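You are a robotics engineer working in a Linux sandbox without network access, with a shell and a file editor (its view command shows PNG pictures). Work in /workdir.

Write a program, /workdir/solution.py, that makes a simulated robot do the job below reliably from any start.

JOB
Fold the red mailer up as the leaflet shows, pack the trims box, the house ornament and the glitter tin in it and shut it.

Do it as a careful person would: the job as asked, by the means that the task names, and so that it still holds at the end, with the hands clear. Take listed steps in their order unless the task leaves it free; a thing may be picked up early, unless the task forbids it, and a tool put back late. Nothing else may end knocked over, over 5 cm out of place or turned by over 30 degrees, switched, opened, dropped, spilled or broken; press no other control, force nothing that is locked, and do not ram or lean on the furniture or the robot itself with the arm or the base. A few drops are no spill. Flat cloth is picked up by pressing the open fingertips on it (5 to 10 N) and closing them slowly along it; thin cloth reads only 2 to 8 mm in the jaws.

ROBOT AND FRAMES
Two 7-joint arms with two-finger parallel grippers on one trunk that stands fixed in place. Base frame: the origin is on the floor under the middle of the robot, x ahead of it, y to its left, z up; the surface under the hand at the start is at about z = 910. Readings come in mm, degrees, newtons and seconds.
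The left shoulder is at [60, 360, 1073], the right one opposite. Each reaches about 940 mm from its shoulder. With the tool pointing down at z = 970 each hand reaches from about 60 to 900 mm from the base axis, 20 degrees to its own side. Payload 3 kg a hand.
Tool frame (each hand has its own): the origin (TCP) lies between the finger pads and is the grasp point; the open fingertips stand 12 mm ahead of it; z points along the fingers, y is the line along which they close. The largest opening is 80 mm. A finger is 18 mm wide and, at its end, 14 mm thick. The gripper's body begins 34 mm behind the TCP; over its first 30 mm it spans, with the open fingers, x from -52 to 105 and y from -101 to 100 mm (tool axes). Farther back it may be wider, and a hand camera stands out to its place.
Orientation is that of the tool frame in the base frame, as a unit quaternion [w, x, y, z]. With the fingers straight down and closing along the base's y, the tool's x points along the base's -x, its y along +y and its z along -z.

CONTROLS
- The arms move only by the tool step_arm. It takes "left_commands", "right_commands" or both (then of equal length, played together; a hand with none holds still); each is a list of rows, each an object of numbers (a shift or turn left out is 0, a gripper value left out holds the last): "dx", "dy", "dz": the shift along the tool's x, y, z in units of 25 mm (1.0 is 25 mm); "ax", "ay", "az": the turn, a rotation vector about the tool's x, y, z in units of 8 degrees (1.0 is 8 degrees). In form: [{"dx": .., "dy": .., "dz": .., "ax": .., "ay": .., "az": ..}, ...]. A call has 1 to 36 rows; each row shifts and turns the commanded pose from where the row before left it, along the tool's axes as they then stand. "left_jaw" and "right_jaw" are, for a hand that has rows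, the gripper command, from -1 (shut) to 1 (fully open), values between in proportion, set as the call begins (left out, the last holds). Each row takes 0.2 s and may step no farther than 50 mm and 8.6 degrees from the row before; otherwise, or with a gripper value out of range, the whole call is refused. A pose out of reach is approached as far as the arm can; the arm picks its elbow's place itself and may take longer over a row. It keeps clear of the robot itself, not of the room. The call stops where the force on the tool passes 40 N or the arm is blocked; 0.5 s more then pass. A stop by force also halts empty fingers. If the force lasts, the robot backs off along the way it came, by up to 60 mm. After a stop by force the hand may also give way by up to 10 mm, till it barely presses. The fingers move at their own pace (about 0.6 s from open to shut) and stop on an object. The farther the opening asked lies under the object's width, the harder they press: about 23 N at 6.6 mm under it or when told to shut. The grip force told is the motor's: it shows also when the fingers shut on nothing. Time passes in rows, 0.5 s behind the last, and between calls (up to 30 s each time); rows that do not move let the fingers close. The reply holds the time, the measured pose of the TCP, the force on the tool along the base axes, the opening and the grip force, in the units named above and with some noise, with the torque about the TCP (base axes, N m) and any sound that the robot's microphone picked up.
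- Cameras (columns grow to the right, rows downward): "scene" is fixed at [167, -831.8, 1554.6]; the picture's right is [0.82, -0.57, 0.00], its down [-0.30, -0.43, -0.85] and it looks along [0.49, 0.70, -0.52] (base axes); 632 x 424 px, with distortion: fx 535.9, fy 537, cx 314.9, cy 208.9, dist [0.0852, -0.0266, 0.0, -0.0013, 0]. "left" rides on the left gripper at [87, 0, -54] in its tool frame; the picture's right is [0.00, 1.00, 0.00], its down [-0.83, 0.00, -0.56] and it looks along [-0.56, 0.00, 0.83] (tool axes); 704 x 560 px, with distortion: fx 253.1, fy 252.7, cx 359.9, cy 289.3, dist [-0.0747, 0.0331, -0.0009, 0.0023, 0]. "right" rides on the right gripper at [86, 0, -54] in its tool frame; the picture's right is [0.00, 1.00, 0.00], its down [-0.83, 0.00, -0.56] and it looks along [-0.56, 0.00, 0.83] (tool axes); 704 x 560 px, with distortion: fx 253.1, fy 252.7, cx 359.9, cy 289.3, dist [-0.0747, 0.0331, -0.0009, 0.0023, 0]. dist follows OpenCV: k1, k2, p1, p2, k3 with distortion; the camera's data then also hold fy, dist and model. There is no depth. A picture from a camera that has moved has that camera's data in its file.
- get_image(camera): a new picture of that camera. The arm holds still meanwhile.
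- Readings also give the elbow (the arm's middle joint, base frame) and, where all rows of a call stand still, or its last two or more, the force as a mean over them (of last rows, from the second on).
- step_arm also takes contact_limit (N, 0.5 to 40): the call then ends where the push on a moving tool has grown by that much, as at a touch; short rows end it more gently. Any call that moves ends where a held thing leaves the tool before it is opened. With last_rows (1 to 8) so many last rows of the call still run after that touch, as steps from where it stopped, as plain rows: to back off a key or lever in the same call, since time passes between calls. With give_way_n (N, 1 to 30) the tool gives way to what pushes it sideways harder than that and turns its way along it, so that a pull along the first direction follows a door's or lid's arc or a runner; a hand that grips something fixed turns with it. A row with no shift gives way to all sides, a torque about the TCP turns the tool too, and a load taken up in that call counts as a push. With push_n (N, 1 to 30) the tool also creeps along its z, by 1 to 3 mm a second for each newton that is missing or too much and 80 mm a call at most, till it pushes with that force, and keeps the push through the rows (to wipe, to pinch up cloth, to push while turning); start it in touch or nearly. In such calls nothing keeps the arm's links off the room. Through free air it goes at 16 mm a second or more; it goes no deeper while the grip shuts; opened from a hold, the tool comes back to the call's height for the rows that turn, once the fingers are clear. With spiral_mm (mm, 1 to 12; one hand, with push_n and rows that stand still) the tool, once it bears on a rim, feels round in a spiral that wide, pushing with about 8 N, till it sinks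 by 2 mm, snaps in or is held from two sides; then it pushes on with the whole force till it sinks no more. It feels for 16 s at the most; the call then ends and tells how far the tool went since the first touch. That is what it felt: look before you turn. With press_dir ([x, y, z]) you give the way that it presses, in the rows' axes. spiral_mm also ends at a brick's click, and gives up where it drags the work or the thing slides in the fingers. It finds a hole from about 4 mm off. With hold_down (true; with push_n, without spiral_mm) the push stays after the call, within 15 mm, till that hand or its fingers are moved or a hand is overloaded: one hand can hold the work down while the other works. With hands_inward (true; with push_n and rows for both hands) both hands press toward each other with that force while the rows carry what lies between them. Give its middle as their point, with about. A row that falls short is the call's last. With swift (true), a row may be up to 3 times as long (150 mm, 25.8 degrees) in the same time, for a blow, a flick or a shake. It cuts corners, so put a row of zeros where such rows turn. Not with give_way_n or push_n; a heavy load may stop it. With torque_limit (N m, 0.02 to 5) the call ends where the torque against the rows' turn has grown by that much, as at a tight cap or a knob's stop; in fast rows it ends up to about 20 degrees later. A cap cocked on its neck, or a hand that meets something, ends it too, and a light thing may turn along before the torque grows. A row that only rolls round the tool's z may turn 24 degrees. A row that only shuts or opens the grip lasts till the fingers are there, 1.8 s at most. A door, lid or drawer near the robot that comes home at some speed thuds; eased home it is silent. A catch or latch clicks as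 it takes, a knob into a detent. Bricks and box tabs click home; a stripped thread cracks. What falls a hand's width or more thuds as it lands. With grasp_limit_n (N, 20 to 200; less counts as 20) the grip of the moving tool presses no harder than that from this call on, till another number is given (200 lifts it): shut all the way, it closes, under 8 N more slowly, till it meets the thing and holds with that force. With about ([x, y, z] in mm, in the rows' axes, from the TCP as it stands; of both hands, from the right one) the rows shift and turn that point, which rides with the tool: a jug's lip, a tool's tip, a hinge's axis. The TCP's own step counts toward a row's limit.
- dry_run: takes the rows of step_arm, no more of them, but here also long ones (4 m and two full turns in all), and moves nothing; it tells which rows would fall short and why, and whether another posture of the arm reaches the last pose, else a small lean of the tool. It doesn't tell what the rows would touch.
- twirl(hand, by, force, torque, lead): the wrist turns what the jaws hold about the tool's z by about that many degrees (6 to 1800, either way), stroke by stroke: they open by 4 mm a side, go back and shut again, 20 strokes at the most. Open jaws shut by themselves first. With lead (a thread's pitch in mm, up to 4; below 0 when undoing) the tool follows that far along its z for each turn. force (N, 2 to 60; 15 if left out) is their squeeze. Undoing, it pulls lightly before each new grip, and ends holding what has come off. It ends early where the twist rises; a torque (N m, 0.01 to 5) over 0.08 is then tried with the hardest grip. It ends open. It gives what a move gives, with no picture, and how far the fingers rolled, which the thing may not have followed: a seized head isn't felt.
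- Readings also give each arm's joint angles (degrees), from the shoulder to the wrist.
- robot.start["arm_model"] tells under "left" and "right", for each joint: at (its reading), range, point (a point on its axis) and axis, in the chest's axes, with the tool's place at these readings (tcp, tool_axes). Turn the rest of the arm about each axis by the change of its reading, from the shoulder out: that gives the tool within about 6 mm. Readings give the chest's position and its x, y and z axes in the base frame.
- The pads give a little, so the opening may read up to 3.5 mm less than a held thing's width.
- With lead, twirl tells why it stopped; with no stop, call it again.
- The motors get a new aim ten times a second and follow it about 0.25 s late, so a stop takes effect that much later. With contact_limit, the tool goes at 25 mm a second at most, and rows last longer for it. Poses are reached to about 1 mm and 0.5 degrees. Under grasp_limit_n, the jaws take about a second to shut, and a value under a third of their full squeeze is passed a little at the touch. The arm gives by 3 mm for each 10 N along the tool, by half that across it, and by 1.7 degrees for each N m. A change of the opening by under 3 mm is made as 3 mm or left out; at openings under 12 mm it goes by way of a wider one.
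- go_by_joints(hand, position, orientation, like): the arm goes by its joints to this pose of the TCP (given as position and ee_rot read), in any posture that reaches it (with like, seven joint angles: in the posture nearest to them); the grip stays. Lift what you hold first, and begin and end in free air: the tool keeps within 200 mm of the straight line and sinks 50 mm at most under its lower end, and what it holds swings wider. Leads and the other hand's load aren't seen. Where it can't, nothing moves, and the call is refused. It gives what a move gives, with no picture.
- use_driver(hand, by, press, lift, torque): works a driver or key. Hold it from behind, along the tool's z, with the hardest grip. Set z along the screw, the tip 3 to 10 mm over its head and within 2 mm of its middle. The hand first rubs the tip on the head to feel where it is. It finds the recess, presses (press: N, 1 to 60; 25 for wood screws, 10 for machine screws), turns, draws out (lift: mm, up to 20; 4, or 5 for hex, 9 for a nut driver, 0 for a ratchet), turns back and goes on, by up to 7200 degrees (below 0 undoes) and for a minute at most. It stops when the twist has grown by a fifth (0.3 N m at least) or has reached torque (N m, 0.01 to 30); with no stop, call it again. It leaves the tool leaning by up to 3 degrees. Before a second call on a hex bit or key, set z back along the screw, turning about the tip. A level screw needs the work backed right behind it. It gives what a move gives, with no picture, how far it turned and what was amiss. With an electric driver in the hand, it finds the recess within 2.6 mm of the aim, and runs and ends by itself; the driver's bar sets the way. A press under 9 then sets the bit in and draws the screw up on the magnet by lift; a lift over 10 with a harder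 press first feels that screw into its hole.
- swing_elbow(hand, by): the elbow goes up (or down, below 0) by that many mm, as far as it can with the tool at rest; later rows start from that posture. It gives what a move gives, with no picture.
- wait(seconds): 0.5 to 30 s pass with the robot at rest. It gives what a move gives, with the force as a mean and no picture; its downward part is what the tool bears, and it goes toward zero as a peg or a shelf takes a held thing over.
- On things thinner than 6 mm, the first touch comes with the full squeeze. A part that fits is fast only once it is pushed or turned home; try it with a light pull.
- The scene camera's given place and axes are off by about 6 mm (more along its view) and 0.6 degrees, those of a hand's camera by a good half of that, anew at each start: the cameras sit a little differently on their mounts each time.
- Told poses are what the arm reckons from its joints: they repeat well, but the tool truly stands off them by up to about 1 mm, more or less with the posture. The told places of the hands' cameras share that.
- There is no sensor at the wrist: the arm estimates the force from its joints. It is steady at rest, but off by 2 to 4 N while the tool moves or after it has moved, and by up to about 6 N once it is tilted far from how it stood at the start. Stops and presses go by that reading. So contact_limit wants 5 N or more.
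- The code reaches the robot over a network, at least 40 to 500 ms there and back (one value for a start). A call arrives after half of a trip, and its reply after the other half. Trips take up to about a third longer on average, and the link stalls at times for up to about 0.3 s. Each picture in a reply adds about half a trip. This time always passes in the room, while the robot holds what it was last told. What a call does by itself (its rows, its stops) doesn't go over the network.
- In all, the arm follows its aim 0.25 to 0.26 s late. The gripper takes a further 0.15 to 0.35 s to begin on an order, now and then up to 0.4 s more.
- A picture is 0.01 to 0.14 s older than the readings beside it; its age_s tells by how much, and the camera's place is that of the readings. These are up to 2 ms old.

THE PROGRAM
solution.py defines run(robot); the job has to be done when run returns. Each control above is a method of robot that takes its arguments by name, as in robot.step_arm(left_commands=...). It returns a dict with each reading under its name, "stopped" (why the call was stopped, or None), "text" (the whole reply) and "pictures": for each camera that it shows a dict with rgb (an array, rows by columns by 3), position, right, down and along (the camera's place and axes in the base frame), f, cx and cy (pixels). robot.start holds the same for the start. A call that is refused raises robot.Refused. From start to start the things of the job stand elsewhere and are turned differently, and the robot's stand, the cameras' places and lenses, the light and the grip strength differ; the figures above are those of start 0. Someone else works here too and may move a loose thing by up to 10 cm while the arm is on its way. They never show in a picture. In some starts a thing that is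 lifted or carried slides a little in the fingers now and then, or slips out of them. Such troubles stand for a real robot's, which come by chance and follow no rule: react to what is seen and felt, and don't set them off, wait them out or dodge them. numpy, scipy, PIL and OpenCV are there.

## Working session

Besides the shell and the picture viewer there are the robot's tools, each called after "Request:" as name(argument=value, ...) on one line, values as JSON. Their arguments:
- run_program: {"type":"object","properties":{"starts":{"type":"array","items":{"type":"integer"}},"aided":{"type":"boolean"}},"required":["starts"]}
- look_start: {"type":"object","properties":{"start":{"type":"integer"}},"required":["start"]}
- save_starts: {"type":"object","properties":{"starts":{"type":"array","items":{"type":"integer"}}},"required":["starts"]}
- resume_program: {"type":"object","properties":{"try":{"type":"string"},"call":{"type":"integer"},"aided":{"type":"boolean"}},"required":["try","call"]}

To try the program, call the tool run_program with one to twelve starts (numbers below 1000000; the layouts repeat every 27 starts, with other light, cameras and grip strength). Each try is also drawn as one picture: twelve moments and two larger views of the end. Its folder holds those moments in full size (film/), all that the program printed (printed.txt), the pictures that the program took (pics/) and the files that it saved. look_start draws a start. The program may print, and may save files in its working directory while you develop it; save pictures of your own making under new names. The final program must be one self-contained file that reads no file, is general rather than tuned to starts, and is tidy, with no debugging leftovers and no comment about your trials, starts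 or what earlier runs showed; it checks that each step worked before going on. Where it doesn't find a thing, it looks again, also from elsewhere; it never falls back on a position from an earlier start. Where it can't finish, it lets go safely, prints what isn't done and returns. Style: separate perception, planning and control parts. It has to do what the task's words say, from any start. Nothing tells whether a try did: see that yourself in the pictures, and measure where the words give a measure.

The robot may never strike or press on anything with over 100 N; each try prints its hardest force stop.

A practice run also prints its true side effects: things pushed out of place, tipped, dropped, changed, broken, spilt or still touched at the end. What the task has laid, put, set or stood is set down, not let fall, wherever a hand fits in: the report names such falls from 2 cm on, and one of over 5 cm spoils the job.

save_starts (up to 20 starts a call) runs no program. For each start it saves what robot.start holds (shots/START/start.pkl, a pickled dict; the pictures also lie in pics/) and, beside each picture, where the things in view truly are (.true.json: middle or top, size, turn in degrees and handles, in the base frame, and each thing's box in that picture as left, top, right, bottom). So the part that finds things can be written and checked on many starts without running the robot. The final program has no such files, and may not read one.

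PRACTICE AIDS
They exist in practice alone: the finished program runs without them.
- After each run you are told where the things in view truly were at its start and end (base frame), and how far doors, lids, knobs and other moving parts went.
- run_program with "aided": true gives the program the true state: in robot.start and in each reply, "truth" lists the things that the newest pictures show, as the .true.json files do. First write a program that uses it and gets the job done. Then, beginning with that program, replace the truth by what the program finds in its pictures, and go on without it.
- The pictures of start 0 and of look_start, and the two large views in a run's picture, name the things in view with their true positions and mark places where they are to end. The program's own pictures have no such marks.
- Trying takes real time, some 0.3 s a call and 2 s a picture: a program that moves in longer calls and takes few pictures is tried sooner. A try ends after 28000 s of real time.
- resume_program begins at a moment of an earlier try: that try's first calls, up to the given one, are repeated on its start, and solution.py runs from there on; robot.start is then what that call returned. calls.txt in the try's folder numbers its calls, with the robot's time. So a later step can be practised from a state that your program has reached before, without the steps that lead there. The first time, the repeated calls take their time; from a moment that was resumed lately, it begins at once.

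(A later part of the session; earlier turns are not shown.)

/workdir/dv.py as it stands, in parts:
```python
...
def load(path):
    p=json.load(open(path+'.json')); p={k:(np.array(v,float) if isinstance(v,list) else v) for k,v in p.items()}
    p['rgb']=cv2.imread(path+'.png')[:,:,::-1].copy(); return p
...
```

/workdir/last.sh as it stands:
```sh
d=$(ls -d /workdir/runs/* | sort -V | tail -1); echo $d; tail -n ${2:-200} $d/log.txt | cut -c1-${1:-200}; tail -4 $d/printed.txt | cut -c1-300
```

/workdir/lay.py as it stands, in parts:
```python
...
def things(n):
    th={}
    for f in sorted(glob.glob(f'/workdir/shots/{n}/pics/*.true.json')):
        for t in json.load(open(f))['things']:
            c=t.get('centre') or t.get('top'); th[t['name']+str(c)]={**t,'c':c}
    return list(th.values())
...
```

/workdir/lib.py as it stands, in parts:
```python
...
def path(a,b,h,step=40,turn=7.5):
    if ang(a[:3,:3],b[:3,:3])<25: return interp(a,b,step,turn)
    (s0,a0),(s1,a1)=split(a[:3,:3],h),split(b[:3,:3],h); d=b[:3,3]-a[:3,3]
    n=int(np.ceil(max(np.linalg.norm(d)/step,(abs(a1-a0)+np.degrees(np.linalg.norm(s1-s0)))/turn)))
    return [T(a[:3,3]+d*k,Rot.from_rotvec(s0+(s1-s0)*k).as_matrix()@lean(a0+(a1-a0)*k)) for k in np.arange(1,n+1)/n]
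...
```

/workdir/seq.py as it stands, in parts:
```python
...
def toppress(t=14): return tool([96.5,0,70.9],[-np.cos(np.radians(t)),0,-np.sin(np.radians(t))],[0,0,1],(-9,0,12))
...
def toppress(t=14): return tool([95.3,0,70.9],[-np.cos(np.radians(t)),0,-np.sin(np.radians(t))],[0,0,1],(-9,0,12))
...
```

```bash
cd /workdir; bash last.sh 200 36 | sed 's/liw=[0-9.]* //;s/low=[0-9.]* //;s/lwt=[0-9.]* //;s/riw=[0-9.]* //;s/rwt=[0-9.]* //;s/row=[0-9.]* //'
```

```text
/workdir/runs/081_start2
#21 t=599.3 82 r p[ 586.9  115.5 1097.2] e[-1.4  0.2  1. ] 0.5 F[-1.5  4.1  3.7] w6.4 
    bw=86.9 fw=89.4 l=-5.6 llw=98.2 rlw=93.7 tf=78.4 [([553.0, 111.0, 911.0], -83.0, 0)]
#23 t=601.7 None r p[ 583.1  114.7 1109. ] e[ 2.1  0.3 -7.6] 19.1 F[-0.2  4.3  1.1] w6.9 STOP stopped in row 5 (right hand): the held thing left the tool; the commanded pose is now the measured one
    bw=89.8 fw=89.4 llw=98.2 rlw=93.7 tf=37.9 [([552.0, 111.0, 912.0], -83.0, 0)]
== shut 28
    bw=89.8 fw=89.5 llw=98.2 tf=37.9 [([552.0, 111.0, 912.0], -83.0, 0)]
#33 t=618.2 28 r p[ 525.5  122.9 1080.5] e[-0.9  0.   1.7] 0.3 F[-1.9  2.1  4.8] w0.0 
    bw=91.1 fw=89.5 l=31.2 llw=98.2 tf=68.6 [([552.0, 111.0, 911.0], -83.0, 0)]
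#35 t=621.5 48 r p[ 505.6  120.6 1031.3] e[-2.7 -0.   0.7] 0.1 F[-6.3  1.5  4.5] w0.0 
    bw=87.7 fw=89.5 l=56.7 llw=98.2 tf=111.1 [([552.0, 111.0, 911.0], -83.0, 0)]
#37 t=624.1 54 r p[ 501.   120.3 1020.4] e[-3.1  0.2  0.3] 0.3 F[-5.5  3.8  4.4] w0.0 
    bw=87.7 fw=89.5 l=62.8 llw=98.2 tf=110.5 [([553.0, 111.0, 911.0], -83.0, 0)]
#39 t=626.7 59 r p[ 498.5  120.2 1012.4] e[-3.1  0.4  0.6] 0.4 F[-5.8  2.9  4.4] w0.0 
    bw=87.7 fw=89.5 l=67.5 llw=98.2 tf=110.0 [([553.0, 111.0, 911.0], -83.0, 0)]
#41 t=629.3 65 r p[ 495.4  119.5 1002.2] e[-3.1  0.1  0.2] 0.2 F[-6.   1.8  4.1] w0.0 
    bw=87.3 fw=89.5 l=73.7 llw=98.2 tf=104.5 [([553.0, 111.0, 911.0], -83.0, 0)]
#43 t=631.9 71 r p[492.5 119.2 991.6] e[-3.9  0.  -0.2] 0.4 F[-5.5  1.3  3.3] w0.0 
    bw=87.2 fw=89.5 l=79.9 llw=98.2 tf=98.5 [([553.0, 111.0, 911.0], -82.0, 0)]
    bw=89.2 fw=89.5 l=77.8 llw=98.2 tf=99.0 [([553.0, 111.0, 911.0], -82.0, 0)]
    bw=89.3 fw=89.5 l=77.7 llw=98.2 tf=99.1 [([553.0, 111.0, 911.0], -82.0, 0)]
    bw=89.3 fw=89.5 l=77.7 llw=98.2 tf=99.1 [([553.0, 111.0, 911.0], -83.0, 0)]
    bw=89.3 fw=89.5 l=77.7 llw=98.2 rlw=93.7 tf=99.1 [([553.0, 111.0, 911.0], -83.0, 0)]
#57 t=649.4 76 r p[ 529.8  108.  1017.2] e[ 0.  -0.1 -0.3] 0.3 F[0.7 2.6 0.1] w0.0 
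    bw=89.3 fw=89.5 l=77.7 llw=98.2 rlw=93.7 tf=99.1 [([553.0, 111.0, 911.0], -83.0, 0)]
#59 t=652.0 86 r p[ 526.5  107.2 1002.6] e[-0.4 -0.6  0.1] 0.3 F[0.7 1.7 1.1] w0.0 
    bw=90.2 fw=89.5 l=84.9 llw=98.2 rlw=93.6 tf=94.2 [([553.0, 111.0, 911.0], -83.0, 0)]
#61 t=654.6 90 r p[526.2 107.  996. ] e[-0.3 -0.7 -0.3] 0.3 F[-0.1  1.   1.7] w0.0 
    bw=90.2 fw=89.5 l=89.2 llw=98.2 rlw=93.6 tf=90.3 [([553.0, 111.0, 911.0], -83.0, 0)]
#63 t=657.3 93 r p[525.9 106.8 992.1] e[-0.5 -0.9  0.4] 0.3 F[-0.2  1.   2.6] w0.0 
    bw=90.5 fw=89.5 l=91.5 llw=98.2 rlw=93.6 tf=88.1 [([553.0, 111.0, 911.0], -83.0, 0)]
    bw=90.7 fw=89.5 l=91.5 llw=98.2 rlw=93.6 tf=88.1 [([553.0, 111.0, 911.0], -83.0, 0)]
    bw=90.7 fw=89.5 l=91.5 llw=98.2 rlw=93.6 tf=88.1 [([553.0, 111.0, 911.0], -83.0, 0)]
    bw=90.7 fw=89.5 l=91.5 llw=98.2 rlw=93.6 tf=88.1 [([553.0, 111.0, 911.0], -83.0, 0)]
    bw=90.7 fw=89.5 l=91.5 llw=98.2 rlw=93.6 tf=88.1 [([553.0, 111.0, 911.0], -83.0, 0)]
    bw=90.7 fw=89.5 l=91.5 llw=98.2 rlw=93.6 tf=88.1 [([553.0, 111.0, 911.0], -83.0, 0)]
    bw=90.7 fw=89.5 l=91.5 llw=98.2 rlw=93.6 tf=88.1 [([553.0, 111.0, 911.0], -83.0, 0)]
```

```bash
cd /workdir
cat lay.py; python3 - <<'E'
import sys; sys.path.insert(0,'/workdir')
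from lay import things
import pickle,numpy as np
for n in range(27):
    T=things(n); g=lambda s:[t for t in T if t['name']==s]
    f=lambda s:' '.join('%4d,%4d,%4d'%(*t['centre'][:2],t['yaw']) for t in g(s)) or '      -       '
    st=pickle.load(open(f'/workdir/shots/{n}/start.pkl','rb'))
    gb=g('blue window gable'); tr=g('snowy tree'); tb=g('dishwasher tablet')
    print('%2d'%n,'e',int(gb[0]['centre'][0]-79) if gb else '?','M',f('red mailer'),'|T',f('trims box'),'|H',f('house ornament'),'|G',f('glitter tin')[:9],'|tree',max(t['centre'][1] for t in tr) if tr else '', 'tab',min([t['centre'][1] for t in tb]+[999]),'cam',np.array(st['pictures']['scene']['position']).round(),'L',np.array(st['left_position']).round(),'R',np.array(st['right_position']).round())
E
```

```text
import json,glob,numpy as np,cv2
from geo import PAN
def things(n):
    th={}
    for f in sorted(glob.glob(f'/workdir/shots/{n}/pics/*.true.json')):
        for t in json.load(open(f))['things']:
            c=t.get('centre') or t.get('top'); th[t['name']+str(c)]={**t,'c':c}
    return list(th.values())
if __name__=='__main__':
    for t in things(15):
        if 'mailer ' not in t['name']: print({a:b for a,b in t.items() if a not in('box','c')})
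    ims=[]
    for n in range(27):
        im=np.full((250,330,3),255,np.uint8); pr=lambda P:np.c_[(560-np.array(P)[:,1])*.29,(1150-np.array(P)[:,0])*.29].astype(np.int32)
        for t in things(n):
            a=np.radians(t.get('yaw',0)); R=np.array([[np.cos(a),np.sin(a)],[-np.sin(a),np.cos(a)]])
            if t['name']=='red mailer':
                for v in PAN.values(): cv2.polylines(im,[pr(np.array(v[3])@R+t['c'][:2])],True,(0,0,220))
                yaw=t['yaw']
            elif 'mailer' not in t['name']:
                s=t['size']; P=np.array([(-1,-1),(1,-1),(1,1),(-1,1)])*np.array(s[:2])/2
                col=(0,160,0) if t['name'] in('trims box','house ornament','glitter tin') else (200,0,0) if s[2]>25 else (0,0,0)
                cv2.polylines(im,[pr(P@R+t['c'][:2])],True,col)
                if 'blue window' in t['name']: e=t['c'][0]-79; cv2.polylines(im,[pr([(e,-600),(e,600)])],False,(128,128,128)); cv2.polylines(im,[pr([(e+600,-600),(e+600,600)])],False,(128,128,128))
        cv2.putText(im,f'{n} {yaw}',(2,12),0,.45,(0,0,0)); cv2.rectangle(im,(0,0),(329,249),(200,200,200)); ims.append(im)
    from mont import mont; mont(ims[:15],'view/a.png',5); mont(ims[15:],'view/b.png',4)
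 0 e 402 M  593, 109, -66 |T  669,-227,  82 |H  480, -78, -33 |G  473,-224 |tree -307.0 tab 999 cam [ 167. -832. 1555.] L [ 643.  260. 1191.] R [ 613. -294. 1167.]
 1 e ? M  615,  42, -70 |T  830,-233,   9 |H  814,-134, -63 |G  602,-238 |tree -407.0 tab 310.0 cam [-152. -886. 1854.] L [ 529.  159. 1172.] R [ 518. -261. 1209.]
 2 e 452 M  630, 126, -92 |T  798, -95,  25 |H  500,-160,-166 |G  640,-185 |tree -257.0 tab 999 cam [ 199. -981. 1848.] L [ 543.  206. 1234.] R [ 517. -210. 1236.]
 3 e 452 M  544,  33, -87 |T  801,-124, 152 |H  611,-285, -99 |G  794,-245 |tree -357.0 tab 999 cam [  282. -1117.  1872.] L [ 513.  189. 1223.] R [ 595. -347. 1187.]
 4 e 502 M  636, 121, -96 |T  799,-124, -98 |H  598,-211, -33 |G  725,-208 |tree -307.0 tab 999 cam [ 504. -869. 1534.] L [ 572.  258. 1208.] R [ 522. -296. 1232.]
 5 e 452 M  684,  62,  21 |T  745,-137,  99 |H  531,-139,-147 |G  637,-220 |tree -307.0 tab 999 cam [  180. -1073.  1850.] L [ 532.  166. 1192.] R [ 485. -215. 1177.]
 6 e 452 M  607,  73,  34 |T  734,-160,-176 |H  606,-186, 161 |G  870, -53 |tree -307.0 tab 999 cam [  96. -974. 1855.] L [ 591.  214. 1217.] R [ 575. -248. 1152.]
 7 e ? M  662,  98, -70 |T  624,-204, -88 |H  511,-281,  54 |G  800,-138 |tree -357.0 tab 360.0 cam [ -64. -910. 1783.] L [ 625.  264. 1147.] R [ 538. -253. 1171.]
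 8 e 502 M  592, 110, -81 |T  813,-120, -32 |H  565,-229, 170 |G  659,-187 |tree -307.0 tab 999 cam [ 106. 1203. 2117.] L [ 516.  232. 1213.] R [ 599. -325. 1240.]
 9 e 452 M  557, 134, -87 |T  806, -61,-106 |H  693,-179, 176 |G  803,-163 |tree -257.0 tab 999 cam [-316.  903. 2194.] L [ 614.  256. 1146.] R [ 488. -263. 1170.]
10 e 502 M  644, 163,-100 |T  775,-152, -19 |H  576,-144,-101 |G  680,-134 |tree -257.0 tab 999 cam [ 120.  593. 1548.] L [ 600.  298. 1244.] R [ 482. -244. 1155.]
11 e 452 M  644, 201,-108 |T  756,-109, 145 |H  542,-161,-127 |G  477,  35 |tree -257.0 tab 999 cam [ 128. -757. 1573.] L [ 494.  232. 1190.] R [ 561. -177. 1198.]
12 e 452 M  625, 159,-101 |T  663,-142,  14 |H  536,-158, -80 |G  818, -93 |tree -257.0 tab 999 cam [ 248.  471. 1776.] L [ 495.  223. 1179.] R [ 527. -155. 1153.]
13 e 502 M  665, 127, -57 |T  809,-215,  -9 |H  586,-210, 132 |G  722,-197 |tree -307.0 tab 999 cam [ 157.  559. 2084.] L [ 592.  270. 1236.] R [ 504. -223. 1230.]
14 e 452 M  617,  52,-106 |T  737,-217, -51 |H  526,-265,   9 |G  631,-259 |tree -357.0 tab 999 cam [  25.  649. 1903.] L [ 515.  141. 1198.] R [ 466. -289. 1152.]
15 e 552 M  728, 101,  65 |T  853,-226, -95 |H  662,-224,  85 |G  771,-134 |tree -307.0 tab 999 cam [ 549.  689. 1601.] L [ 546.  155. 1228.] R [ 576. -355. 1156.]
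16 e ? M  607,  12, -52 |T  613,-273, 170 |H  515,-197, 136 |G  749,-239 |tree -407.0 tab 999 cam [  108. -1146.  1703.] L [ 556.  146. 1232.] R [ 479. -276. 1206.]
17 e 402 M  667,  75, -53 |T  633,-287, 147 |H  511,-226,  91 |G  638,-145 |tree -357.0 tab 360.0 cam [  86. -654. 2107.] L [ 532.  191. 1152.] R [ 570. -297. 1209.]
18 e 452 M  577, 135, -74 |T  751, -64,-100 |H  500,-110,  30 |G  661,-161 |tree -257.0 tab 999 cam [ 429. -147. 1942.] L [ 533.  245. 1214.] R [ 597. -250. 1149.]
19 e 452 M  689, 215,-141 |T  748,-203,-134 |H  573,-214,-128 |G  601,-102 |tree -307.0 tab 999 cam [ 389. -684. 1765.] L [ 541.  238. 1241.] R [ 485. -179. 1159.]
20 e 452 M  583, 140, -72 |T  739,-169,-164 |H  503, -93,  23 |G  610,-235 |tree -307.0 tab 999 cam [  67. -544. 2115.] L [ 571.  267. 1213.] R [ 506. -210. 1151.]
21 e 502 M  642,  96,-112 |T  776,-183, -64 |H  574,-223,-178 |G  656,-157 |tree -307.0 tab 999 cam [  98.  705. 1941.] L [ 505.  130. 1210.] R [ 560. -230. 1212.]
22 e ? M  647, -16,   2 |T  730,-216,  93 |H  531,-289,  -9 |G  609,-327 |tree -407.0 tab 999 cam [ 378. -421. 1964.] L [ 582.   43. 1172.] R [ 427. -307. 1172.]
23 e 452 M  628, 181, -97 |T  765,-148, 122 |H  514, -57,-169 |G  560,-164 |tree -257.0 tab 999 cam [ 105.  643. 2090.] L [ 544.  242. 1217.] R [ 633. -257. 1190.]
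24 e 502 M  682, 165,  37 |T  817,-158,  36 |H  577,-154, 165 |G  672, -57 |tree -257.0 tab 999 cam [ 158. 1288. 2105.] L [ 525.  271. 1154.] R [ 476. -230. 1174.]
25 e 452 M  532, 155, -90 |T  792, -54, -21 |H  600,-149,-112 |G  696,-150 |tree -257.0 tab 460.0 cam [ 224. -699. 1668.] L [ 590.  341. 1229.] R [ 595. -238. 1231.]
26 e ? M  614, 129,-149 |T  603,-234, 175 |H  493,-201,  75 |G  701,-198 |tree -357.0 tab 999 cam [ 250. -706. 1703.] L [ 614.  164. 1229.] R [ 640. -258. 1246.]
```

```bash
cd /workdir; python3 lay.py | cut -c1-220
```

```text
{'name': 'red mailer', 'centre': [728.0, 101.0, 911.0], 'size': [196.0, 108.0, 3.0], 'yaw': 65.0, 'tilt': 0, 'foot_top_z': [910.0, 913.0]}
{'name': 'trims box', 'centre': [853.0, -226.0, 919.0], 'size': [50.0, 80.0, 18.0], 'yaw': -95.0, 'tilt': 0, 'foot_top_z': [910.0, 928.0]}
{'name': 'house ornament', 'centre': [662.0, -224.0, 919.0], 'size': [50.0, 75.0, 18.0], 'yaw': 85.0, 'tilt': 0, 'foot_top_z': [910.0, 928.0]}
{'name': 'glitter tin', 'centre': [771.0, -134.0, 919.0], 'size': [52.0, 52.0, 18.0], 'yaw': 156.0, 'tilt': 0, 'foot_top_z': [910.0, 928.0]}
{'name': 'red door gable', 'centre': [602.0, -400.0, 975.0], 'size': [88.0, 6.0, 118.0], 'yaw': -135.0, 'tilt': 0, 'foot_top_z': [916.0, 1034.0]}
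{'name': 'window wall', 'centre': [572.0, -370.0, 949.0], 'size': [96.0, 6.0, 66.0], 'yaw': -135.0, 'tilt': 0, 'foot_top_z': [916.0, 982.0]}
{'name': 'window wall', 'centre': [542.0, -340.0, 949.0], 'size': [96.0, 6.0, 66.0], 'yaw': -135.0, 'tilt': 0, 'foot_top_z': [916.0, 982.0]}
{'name': 'blue window gable', 'centre': [631.0, -429.0, 975.0], 'size': [88.0, 6.0, 118.0], 'yaw': -135.0, 'tilt': 0, 'foot_top_z': [916.0, 1034.0]}
{'name': 'wall holder', 'centre': [587.0, -385.0, 919.0], 'size': [116.0, 165.0, 18.0], 'yaw': -135.0, 'tilt': 0, 'foot_top_z': [910.0, 928.0]}
{'name': 'snowy tree', 'centre': [665.0, -307.0, 957.0], 'size': [36.0, 36.0, 95.0], 'yaw': -90.0, 'tilt': 0, 'foot_top_z': [910.0, 1005.0]}
{'name': 'snowy tree', 'centre': [718.0, -360.0, 957.0], 'size': [36.0, 36.0, 95.0], 'yaw': -90.0, 'tilt': 0, 'foot_top_z': [910.0, 1005.0]}
{'name': 'church base', 'centre': [438.0, -533.0, 951.0], 'size': [240.0, 150.0, 82.0], 'yaw': -135.0, 'tilt': 0, 'foot_top_z': [910.0, 992.0]}
```

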